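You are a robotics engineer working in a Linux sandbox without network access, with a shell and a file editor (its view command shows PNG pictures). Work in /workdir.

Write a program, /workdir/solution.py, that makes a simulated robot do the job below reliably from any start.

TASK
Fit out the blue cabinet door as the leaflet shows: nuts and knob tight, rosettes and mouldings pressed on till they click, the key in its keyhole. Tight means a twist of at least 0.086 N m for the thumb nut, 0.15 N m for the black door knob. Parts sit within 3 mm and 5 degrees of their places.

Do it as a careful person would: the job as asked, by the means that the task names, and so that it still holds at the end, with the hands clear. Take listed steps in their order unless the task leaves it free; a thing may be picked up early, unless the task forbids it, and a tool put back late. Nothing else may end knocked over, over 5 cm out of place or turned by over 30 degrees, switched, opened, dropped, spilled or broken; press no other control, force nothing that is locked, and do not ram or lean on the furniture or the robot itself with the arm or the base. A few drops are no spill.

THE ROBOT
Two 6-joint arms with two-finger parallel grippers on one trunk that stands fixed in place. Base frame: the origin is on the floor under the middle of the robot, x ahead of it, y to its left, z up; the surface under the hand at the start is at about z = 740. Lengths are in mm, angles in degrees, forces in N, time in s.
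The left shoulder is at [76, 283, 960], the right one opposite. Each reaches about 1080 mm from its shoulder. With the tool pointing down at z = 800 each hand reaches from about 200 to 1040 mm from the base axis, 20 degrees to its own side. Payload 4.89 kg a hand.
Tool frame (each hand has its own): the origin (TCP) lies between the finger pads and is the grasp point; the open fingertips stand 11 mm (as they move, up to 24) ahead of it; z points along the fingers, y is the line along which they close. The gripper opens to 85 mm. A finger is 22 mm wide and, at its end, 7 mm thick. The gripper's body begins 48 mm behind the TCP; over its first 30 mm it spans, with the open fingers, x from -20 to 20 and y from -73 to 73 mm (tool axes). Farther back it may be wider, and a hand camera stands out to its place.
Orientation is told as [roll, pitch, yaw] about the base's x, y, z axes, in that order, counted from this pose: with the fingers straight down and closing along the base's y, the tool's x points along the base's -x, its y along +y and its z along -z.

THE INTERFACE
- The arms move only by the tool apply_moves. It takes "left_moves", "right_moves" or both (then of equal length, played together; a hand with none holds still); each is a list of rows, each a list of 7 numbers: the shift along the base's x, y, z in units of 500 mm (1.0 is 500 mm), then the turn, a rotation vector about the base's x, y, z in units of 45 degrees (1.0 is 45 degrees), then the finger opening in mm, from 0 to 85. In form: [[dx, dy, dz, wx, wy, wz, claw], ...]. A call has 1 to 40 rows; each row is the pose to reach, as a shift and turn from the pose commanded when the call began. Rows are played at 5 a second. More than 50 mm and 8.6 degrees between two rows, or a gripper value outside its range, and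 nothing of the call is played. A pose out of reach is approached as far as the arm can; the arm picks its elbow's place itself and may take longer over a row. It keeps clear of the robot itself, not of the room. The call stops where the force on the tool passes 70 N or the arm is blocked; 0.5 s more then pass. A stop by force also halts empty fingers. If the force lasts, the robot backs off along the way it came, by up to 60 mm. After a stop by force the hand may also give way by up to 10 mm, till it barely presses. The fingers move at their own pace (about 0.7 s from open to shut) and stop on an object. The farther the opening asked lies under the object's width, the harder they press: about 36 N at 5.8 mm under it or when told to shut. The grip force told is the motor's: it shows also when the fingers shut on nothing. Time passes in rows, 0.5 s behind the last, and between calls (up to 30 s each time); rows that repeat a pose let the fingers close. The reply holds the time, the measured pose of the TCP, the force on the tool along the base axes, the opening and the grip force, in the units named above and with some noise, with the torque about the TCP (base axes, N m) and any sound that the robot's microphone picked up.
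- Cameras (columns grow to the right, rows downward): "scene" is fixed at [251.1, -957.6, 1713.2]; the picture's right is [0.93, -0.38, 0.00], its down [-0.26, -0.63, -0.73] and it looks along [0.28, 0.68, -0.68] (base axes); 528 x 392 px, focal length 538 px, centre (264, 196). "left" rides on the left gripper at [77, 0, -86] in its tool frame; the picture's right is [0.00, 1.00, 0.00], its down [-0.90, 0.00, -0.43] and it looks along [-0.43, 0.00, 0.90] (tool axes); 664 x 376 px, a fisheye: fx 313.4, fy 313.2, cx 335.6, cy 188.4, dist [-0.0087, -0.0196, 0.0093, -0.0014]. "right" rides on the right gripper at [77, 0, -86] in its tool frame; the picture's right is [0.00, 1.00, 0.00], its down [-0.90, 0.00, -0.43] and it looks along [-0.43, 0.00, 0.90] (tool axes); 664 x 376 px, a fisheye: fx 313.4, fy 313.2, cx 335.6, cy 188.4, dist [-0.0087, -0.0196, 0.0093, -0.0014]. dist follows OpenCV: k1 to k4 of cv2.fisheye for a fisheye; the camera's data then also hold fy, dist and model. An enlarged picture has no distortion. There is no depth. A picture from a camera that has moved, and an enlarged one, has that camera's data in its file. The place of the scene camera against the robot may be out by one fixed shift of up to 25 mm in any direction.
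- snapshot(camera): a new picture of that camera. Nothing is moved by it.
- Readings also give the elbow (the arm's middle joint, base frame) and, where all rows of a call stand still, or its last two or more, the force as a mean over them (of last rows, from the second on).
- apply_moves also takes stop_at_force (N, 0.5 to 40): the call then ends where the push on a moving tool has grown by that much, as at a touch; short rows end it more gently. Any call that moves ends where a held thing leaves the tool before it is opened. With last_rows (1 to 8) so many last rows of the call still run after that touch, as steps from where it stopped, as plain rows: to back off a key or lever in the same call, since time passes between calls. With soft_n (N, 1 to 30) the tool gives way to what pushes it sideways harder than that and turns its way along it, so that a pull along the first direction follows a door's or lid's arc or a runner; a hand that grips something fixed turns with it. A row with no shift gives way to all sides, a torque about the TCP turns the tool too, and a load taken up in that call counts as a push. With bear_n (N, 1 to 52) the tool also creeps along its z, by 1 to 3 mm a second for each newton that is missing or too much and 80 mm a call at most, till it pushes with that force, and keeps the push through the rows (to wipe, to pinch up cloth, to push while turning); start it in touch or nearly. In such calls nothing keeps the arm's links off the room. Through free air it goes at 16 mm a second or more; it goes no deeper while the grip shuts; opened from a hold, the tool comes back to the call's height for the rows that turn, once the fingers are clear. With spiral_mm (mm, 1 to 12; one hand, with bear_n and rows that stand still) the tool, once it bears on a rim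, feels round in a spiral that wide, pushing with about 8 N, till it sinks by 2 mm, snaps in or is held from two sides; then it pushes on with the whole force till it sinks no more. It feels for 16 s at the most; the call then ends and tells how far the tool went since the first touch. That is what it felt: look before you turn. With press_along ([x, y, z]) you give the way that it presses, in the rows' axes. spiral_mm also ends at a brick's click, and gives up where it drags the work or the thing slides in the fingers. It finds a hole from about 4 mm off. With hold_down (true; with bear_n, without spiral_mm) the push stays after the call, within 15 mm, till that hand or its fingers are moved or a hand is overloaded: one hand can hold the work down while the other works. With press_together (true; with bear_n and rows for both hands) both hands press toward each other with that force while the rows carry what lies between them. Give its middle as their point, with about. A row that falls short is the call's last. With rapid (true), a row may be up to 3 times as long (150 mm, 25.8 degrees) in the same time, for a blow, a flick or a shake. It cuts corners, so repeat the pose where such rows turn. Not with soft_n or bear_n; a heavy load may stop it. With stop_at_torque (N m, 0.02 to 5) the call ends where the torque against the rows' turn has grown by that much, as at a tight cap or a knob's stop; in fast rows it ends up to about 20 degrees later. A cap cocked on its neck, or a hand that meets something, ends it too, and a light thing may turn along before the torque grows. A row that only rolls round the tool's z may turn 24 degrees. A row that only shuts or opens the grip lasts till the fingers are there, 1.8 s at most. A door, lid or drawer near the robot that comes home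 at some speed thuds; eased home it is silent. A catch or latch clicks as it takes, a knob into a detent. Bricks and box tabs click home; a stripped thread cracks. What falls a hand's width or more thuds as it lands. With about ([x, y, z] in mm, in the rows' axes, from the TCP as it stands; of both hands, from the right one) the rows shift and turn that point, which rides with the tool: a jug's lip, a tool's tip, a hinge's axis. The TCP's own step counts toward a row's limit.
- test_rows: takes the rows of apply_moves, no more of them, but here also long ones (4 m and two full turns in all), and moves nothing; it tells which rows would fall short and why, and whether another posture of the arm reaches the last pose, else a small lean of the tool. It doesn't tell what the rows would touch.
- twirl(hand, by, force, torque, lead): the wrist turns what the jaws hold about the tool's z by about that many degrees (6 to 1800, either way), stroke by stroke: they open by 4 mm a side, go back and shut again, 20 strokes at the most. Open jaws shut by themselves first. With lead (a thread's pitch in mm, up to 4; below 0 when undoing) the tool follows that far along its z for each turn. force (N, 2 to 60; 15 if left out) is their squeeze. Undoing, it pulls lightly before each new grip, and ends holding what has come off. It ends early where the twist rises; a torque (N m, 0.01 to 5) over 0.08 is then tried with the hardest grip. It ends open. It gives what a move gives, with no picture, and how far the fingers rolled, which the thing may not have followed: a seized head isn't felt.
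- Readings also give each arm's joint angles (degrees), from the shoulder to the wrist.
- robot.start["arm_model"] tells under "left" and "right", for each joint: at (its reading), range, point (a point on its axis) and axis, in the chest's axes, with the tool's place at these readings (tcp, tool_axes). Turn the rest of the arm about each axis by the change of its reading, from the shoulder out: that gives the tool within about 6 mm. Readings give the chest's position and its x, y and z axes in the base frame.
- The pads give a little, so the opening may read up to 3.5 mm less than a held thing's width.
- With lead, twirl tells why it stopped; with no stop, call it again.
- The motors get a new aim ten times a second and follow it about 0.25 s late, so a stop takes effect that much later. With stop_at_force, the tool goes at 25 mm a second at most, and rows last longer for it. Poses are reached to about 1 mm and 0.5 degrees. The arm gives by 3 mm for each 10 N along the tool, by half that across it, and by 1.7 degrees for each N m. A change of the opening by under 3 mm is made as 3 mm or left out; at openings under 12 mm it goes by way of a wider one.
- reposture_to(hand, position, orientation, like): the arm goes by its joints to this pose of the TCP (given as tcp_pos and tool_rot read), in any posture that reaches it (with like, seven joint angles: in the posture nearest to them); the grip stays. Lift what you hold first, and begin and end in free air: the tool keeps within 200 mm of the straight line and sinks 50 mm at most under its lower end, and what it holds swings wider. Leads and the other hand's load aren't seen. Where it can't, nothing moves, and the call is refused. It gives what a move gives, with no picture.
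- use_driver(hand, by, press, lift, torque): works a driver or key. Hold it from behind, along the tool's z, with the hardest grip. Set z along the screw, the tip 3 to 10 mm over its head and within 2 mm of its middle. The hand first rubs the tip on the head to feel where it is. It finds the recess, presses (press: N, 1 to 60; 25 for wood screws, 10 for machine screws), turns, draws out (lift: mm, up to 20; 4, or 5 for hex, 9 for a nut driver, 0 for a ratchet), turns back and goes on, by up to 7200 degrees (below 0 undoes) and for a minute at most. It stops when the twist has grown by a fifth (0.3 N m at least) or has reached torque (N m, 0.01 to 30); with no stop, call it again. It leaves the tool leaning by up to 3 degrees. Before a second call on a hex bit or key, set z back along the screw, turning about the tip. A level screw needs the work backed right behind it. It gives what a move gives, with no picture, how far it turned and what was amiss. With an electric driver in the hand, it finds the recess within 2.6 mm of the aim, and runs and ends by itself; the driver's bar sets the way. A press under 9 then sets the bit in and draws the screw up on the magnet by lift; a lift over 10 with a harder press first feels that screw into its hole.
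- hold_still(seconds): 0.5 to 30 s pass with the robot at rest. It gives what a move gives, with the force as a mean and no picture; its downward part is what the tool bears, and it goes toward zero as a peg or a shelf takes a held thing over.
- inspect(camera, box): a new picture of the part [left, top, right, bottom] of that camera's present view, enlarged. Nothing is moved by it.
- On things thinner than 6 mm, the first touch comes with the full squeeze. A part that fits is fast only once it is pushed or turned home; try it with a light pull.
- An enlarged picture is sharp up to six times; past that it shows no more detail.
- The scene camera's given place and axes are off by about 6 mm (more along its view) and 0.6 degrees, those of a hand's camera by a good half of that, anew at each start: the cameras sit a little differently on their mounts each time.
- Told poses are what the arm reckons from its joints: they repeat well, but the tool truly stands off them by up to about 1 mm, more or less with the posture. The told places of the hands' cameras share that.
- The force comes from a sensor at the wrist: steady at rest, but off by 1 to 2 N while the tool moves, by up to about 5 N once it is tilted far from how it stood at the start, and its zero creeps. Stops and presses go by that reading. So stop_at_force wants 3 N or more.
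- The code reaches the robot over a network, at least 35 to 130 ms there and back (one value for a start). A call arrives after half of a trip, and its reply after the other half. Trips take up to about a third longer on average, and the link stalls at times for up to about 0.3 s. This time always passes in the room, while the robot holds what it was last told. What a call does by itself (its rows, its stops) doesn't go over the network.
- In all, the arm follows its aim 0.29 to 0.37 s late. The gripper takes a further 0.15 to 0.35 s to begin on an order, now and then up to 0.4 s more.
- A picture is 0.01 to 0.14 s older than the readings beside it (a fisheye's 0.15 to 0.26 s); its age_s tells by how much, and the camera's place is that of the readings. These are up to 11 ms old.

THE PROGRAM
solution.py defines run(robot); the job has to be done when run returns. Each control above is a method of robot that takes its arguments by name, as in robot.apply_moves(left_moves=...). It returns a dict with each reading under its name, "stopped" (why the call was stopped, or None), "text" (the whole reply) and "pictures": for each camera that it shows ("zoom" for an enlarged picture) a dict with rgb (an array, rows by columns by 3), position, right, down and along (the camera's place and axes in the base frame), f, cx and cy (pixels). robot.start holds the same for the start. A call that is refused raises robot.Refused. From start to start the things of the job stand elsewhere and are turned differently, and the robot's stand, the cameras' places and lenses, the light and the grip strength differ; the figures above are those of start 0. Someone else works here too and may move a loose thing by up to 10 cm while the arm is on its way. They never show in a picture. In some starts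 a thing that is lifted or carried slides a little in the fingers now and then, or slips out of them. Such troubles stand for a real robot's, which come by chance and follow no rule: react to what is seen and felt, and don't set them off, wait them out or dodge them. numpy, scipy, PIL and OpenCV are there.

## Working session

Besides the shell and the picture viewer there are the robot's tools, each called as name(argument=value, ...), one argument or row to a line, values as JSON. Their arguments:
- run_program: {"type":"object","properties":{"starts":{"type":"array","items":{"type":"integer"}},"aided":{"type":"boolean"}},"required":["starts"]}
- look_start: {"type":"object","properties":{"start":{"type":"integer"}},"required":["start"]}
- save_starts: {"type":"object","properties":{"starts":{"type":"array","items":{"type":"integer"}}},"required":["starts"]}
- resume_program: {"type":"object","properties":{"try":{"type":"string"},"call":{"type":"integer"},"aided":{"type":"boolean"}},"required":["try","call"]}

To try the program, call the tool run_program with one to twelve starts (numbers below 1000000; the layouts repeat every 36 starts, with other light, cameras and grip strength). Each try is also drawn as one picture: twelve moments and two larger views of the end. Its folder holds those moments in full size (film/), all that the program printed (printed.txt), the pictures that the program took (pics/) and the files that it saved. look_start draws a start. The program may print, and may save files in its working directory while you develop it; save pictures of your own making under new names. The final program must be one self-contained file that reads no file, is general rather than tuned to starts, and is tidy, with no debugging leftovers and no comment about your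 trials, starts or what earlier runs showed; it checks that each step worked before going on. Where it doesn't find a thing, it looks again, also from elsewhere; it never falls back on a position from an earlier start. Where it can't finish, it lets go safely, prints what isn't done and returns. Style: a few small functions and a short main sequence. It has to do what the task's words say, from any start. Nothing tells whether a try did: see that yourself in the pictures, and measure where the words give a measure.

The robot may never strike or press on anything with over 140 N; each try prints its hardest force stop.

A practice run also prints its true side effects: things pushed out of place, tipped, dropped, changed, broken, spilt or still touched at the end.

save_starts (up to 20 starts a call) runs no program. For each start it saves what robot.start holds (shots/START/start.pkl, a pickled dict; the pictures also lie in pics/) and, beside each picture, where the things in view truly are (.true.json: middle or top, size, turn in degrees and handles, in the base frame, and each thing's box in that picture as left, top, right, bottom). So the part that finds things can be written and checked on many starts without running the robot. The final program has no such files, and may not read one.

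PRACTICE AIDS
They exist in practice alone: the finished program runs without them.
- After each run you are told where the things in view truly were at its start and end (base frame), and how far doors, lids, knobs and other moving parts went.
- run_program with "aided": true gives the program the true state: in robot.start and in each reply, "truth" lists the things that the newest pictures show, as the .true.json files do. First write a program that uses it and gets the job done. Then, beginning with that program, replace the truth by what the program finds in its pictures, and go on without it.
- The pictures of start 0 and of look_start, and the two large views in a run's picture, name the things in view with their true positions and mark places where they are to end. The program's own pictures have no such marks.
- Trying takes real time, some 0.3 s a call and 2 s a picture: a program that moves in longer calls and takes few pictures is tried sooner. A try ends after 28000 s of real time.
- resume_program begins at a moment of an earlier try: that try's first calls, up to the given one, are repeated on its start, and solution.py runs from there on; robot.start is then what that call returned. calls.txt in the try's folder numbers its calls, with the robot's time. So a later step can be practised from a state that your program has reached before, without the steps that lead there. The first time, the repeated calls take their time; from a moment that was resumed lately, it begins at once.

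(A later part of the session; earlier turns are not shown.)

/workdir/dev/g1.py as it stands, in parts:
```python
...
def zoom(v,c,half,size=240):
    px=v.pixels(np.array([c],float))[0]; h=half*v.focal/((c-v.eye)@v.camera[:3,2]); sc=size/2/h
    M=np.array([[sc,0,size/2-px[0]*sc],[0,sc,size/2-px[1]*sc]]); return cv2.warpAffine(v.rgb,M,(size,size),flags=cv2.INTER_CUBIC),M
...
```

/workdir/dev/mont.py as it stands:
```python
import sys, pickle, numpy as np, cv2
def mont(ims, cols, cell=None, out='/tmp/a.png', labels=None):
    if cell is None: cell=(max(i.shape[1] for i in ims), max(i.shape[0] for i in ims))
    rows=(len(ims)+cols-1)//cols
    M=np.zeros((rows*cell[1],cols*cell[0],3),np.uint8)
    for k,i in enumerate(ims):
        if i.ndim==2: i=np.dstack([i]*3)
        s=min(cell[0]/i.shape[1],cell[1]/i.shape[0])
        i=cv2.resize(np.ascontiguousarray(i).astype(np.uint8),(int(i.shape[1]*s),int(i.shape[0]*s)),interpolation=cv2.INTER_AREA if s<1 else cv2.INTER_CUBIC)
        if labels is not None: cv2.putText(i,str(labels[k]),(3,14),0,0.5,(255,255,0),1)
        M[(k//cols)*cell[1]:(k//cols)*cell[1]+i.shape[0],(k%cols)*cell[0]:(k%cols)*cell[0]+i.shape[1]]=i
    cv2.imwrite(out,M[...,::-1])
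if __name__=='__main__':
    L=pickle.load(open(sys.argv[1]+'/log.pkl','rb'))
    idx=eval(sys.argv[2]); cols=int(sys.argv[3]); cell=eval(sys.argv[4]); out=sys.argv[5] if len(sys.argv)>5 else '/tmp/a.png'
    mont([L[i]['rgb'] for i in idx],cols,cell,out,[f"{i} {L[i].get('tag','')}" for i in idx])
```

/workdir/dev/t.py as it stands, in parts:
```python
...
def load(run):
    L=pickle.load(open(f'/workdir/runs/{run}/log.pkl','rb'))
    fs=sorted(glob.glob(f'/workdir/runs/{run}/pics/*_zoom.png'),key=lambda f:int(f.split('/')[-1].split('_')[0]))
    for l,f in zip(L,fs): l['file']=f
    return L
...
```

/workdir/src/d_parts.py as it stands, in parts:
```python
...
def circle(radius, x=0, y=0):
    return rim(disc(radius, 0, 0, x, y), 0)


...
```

View /tmp/a.png

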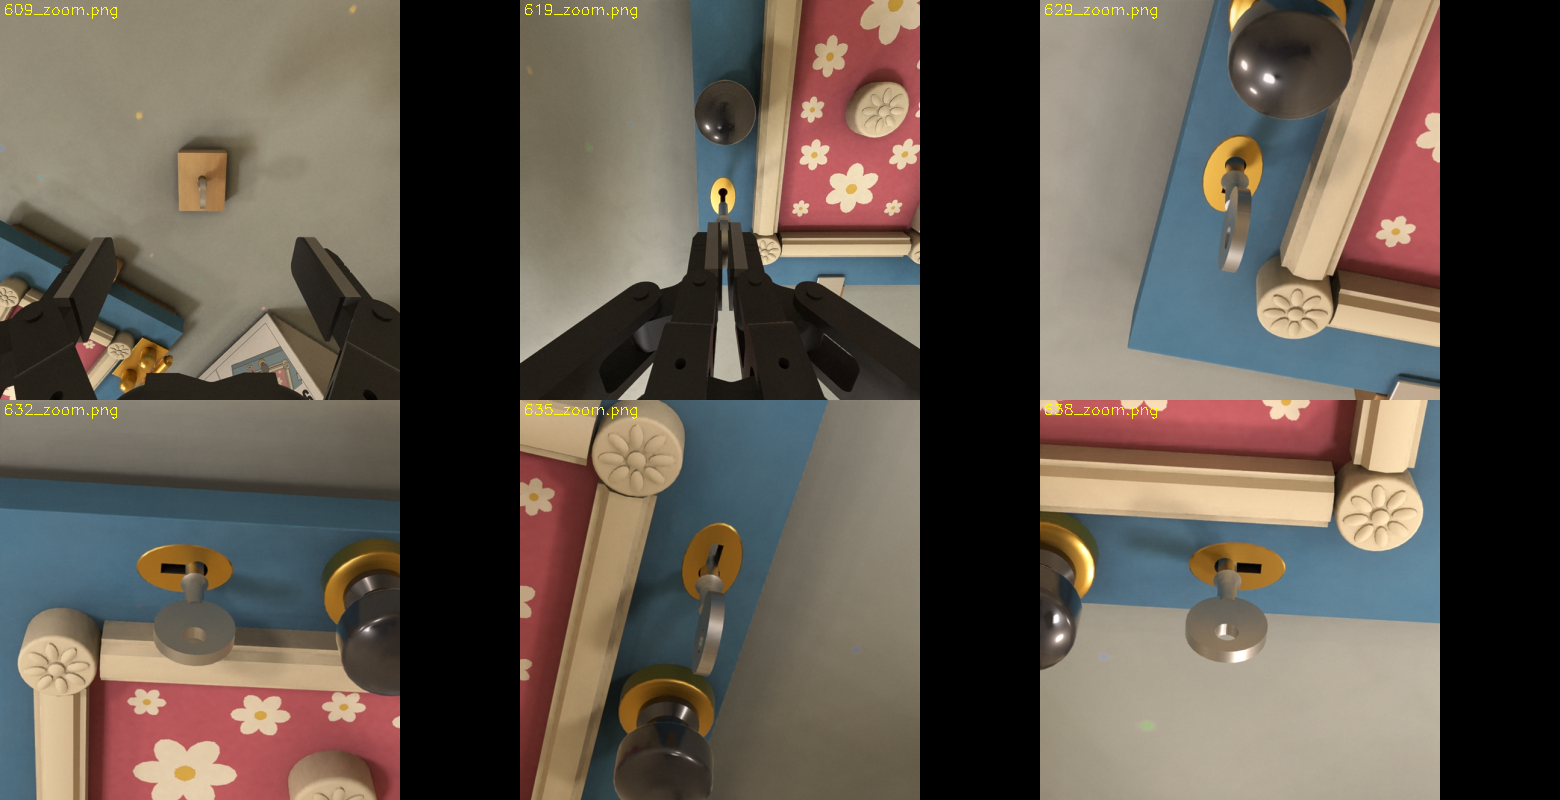

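View /tmp/b.png

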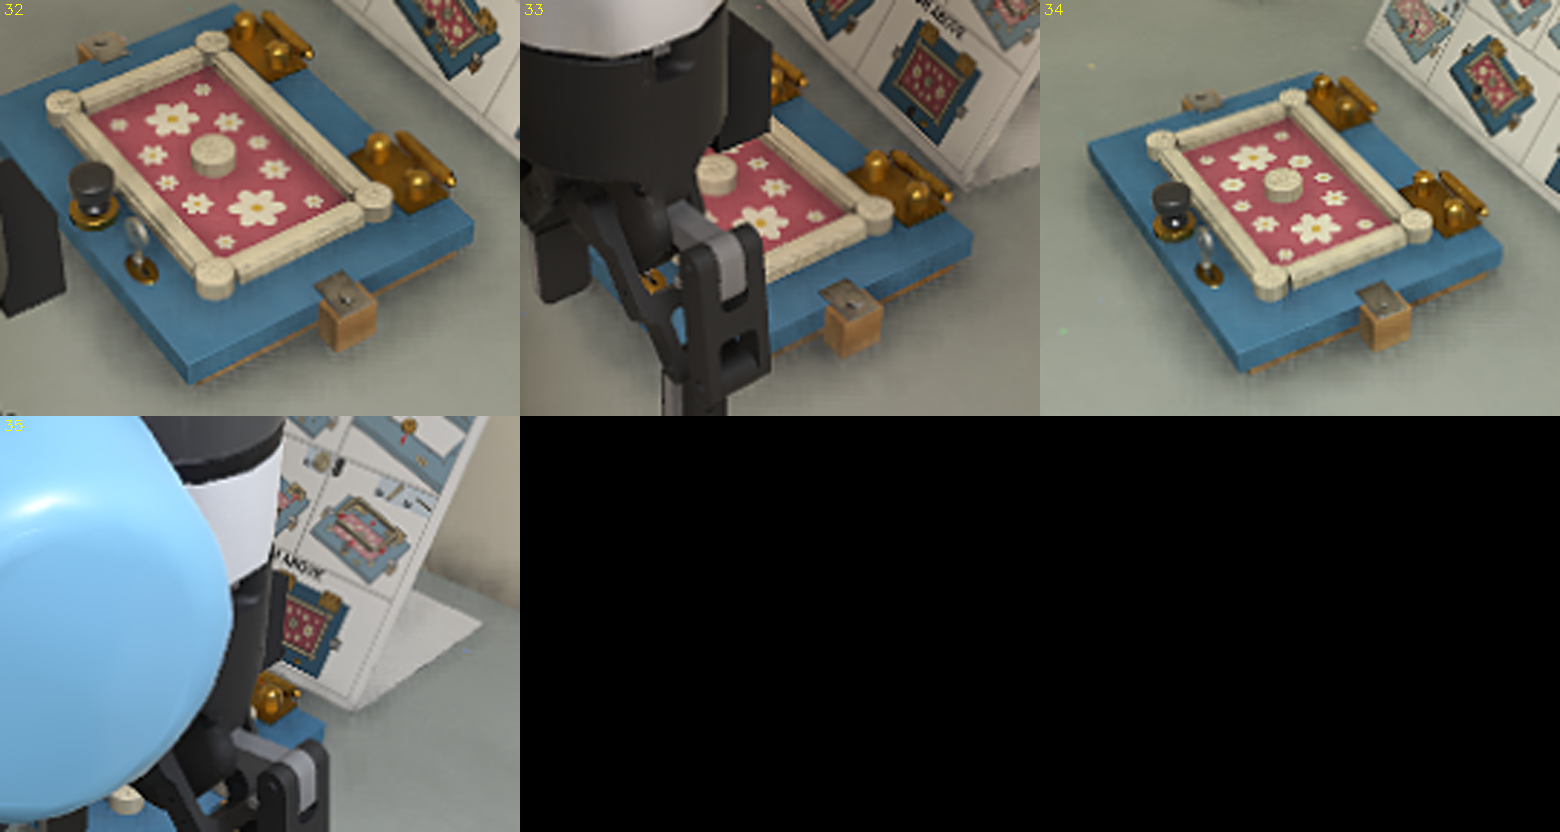

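```bash
cd /workdir/dev; python - <<'E'
import glob,cv2,json,numpy as np
from mont import mont
ims=[];labs=[]
for run,x in (('033_start25',620),('034_start33',620),('034_start35',670)):
    fs=sorted(glob.glob(f'/workdir/runs/{run}/pics/*zoom.png'),key=lambda p:-int(p.split('/')[-1].split('_')[0]))
    for y in (62,-142):
        n=0
        for p in fs:
            j=json.load(open(p[:-4]+'.json')); im=cv2.imread(p)[...,::-1]
            P=np.array([[x-60,y,783],[x+60,y,783],[x,y,783]])-j['position']
            z=P@j['along']; u=j['cx']+j['f']*(P@j['right'])/z; v=j['cy']+j['f']*(P@j['down'])/z
            if (z>0).all() and (u[2]>15) and (u[2]<im.shape[1]-15) and (v[2]>15) and (v[2]<im.shape[0]-15):
                im=np.ascontiguousarray(im); cv2.circle(im,(int(u[2]),int(v[2])),14,(0,255,0),3)
                ims.append(im); labs.append(f"{run[-2:]} y={y} {p.split('/')[-1][:3]}"); n+=1
                if n==2: break
mont(ims,4,(390,390),labels=labs)
E
```

```text
(no output)
```

View /tmp/a.png

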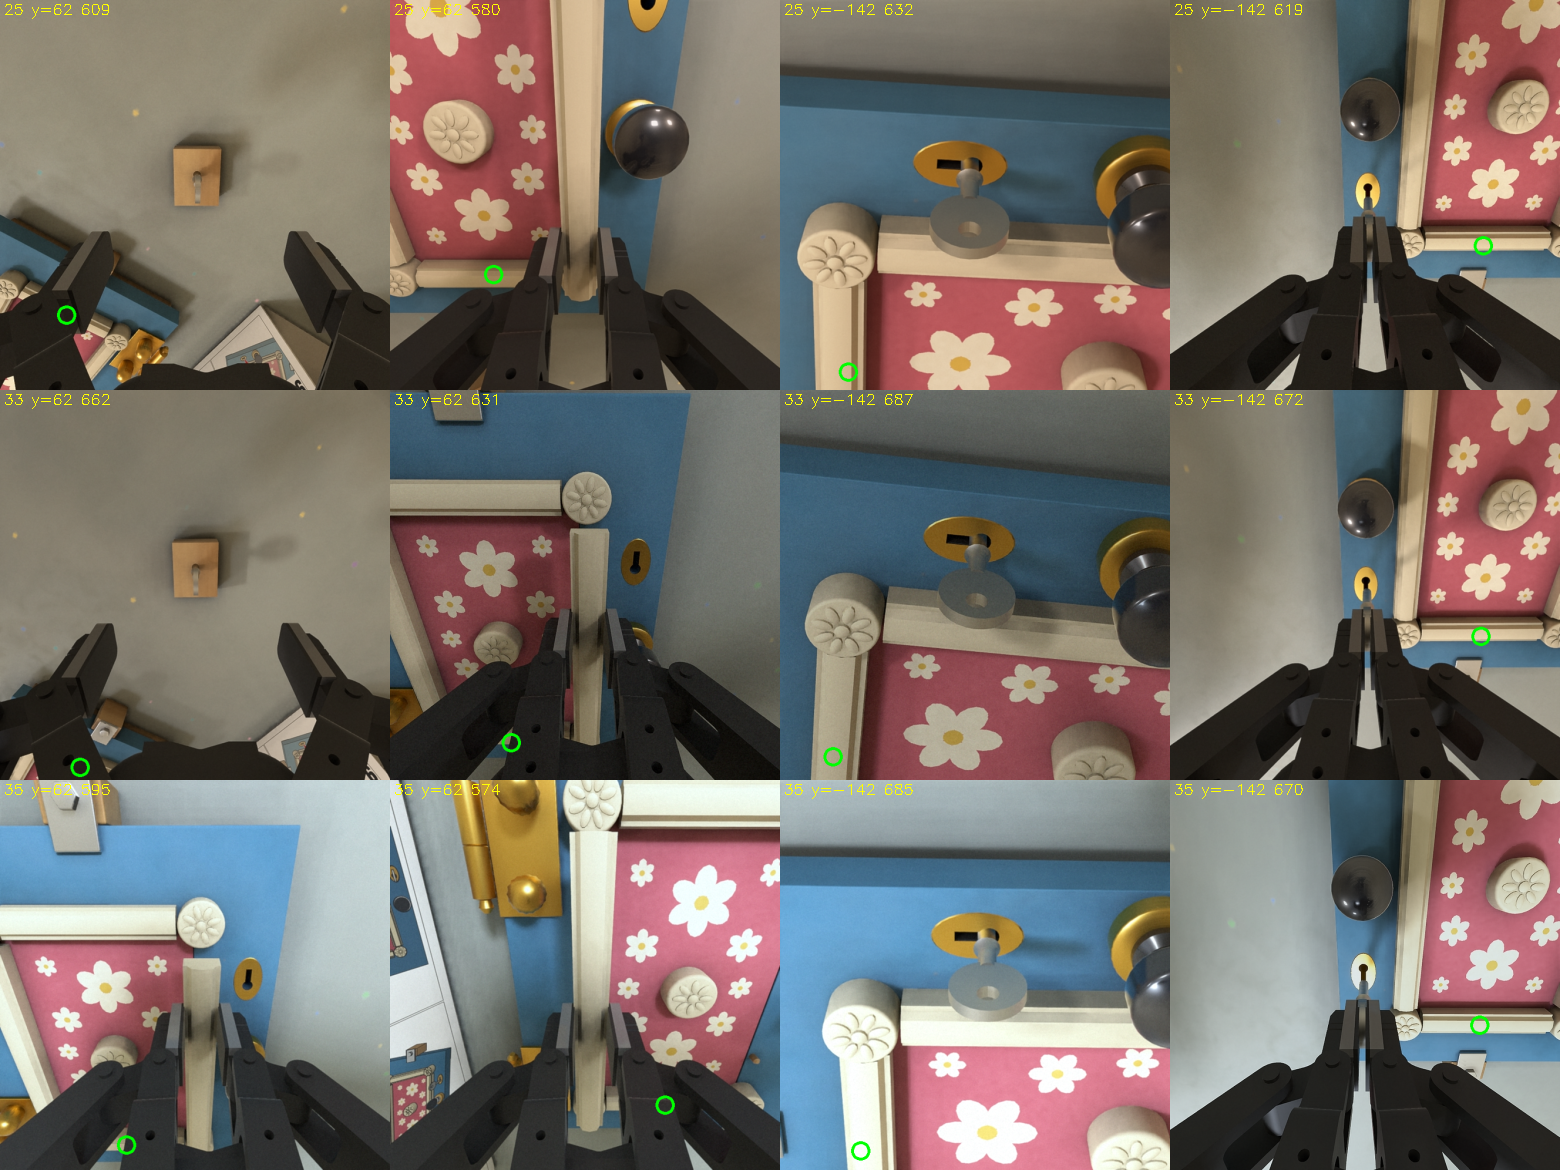

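```bash
cd /workdir/dev; python - <<'E'
import glob,cv2,json,numpy as np
from mont import mont
ims=[];labs=[]
for run in ('034_start33','034_start35'):
    f=cv2.imread(f'/workdir/runs/{run}/film.png')[...,::-1]
    ims.append(cv2.resize(f[790:980,1040:1280],(520,412),interpolation=cv2.INTER_CUBIC)); labs.append(run[-2:]+' end')
    for p in sorted(glob.glob(f'/workdir/runs/{run}/film/*.png'))[-3:-1]:
        im=cv2.imread(p)[...,::-1]
        ims.append(cv2.resize(im[90:300,130:395],(520,412),interpolation=cv2.INTER_CUBIC)); labs.append(run[-2:]+' '+p.split('/')[-1])
mont(ims,3,(520,412),labels=labs)
E
```

```text
(no output)
```

View /tmp/a.png

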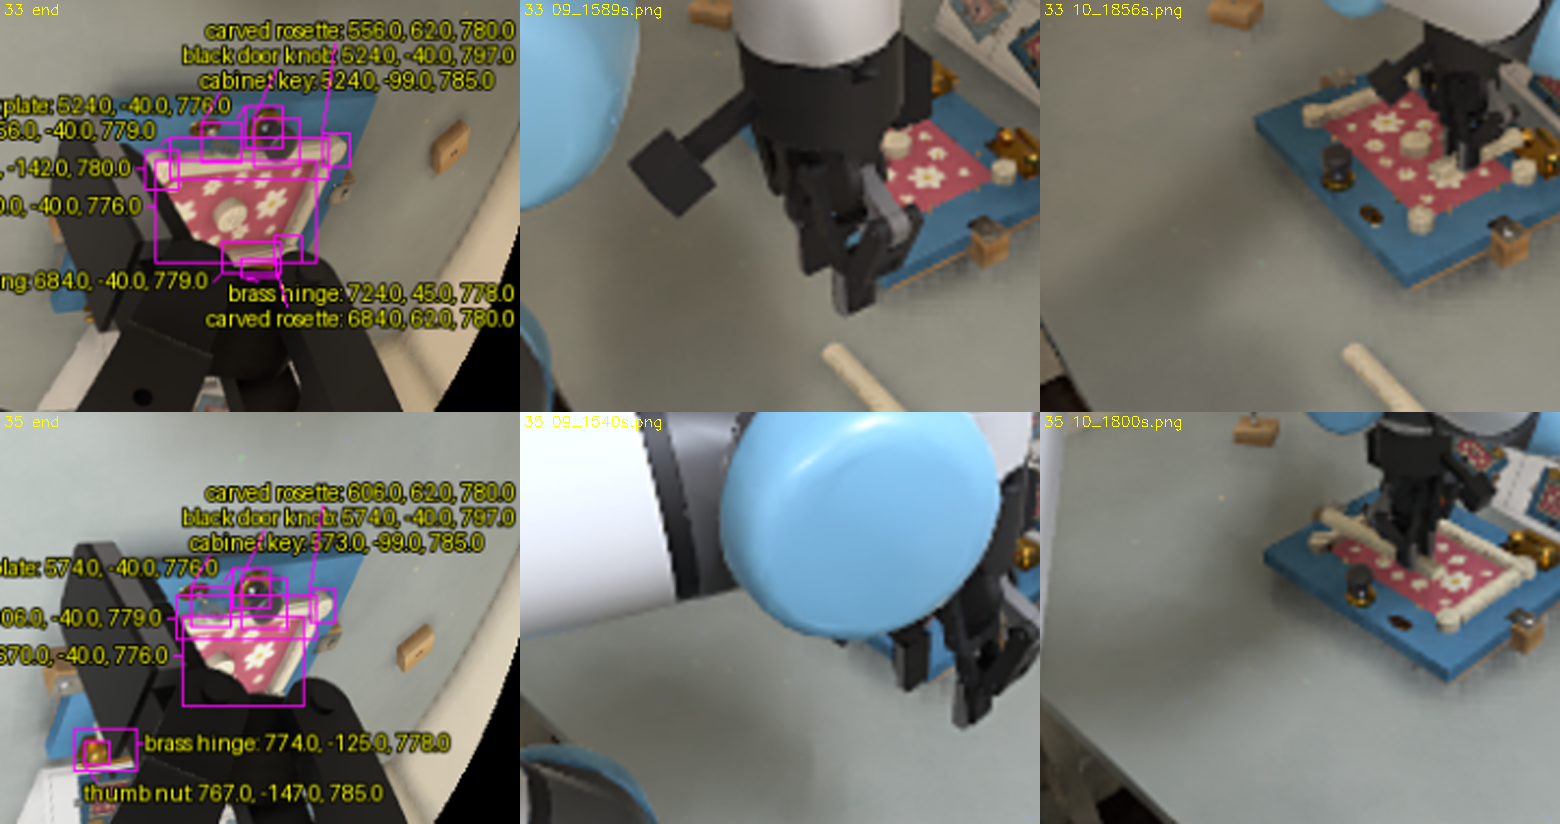

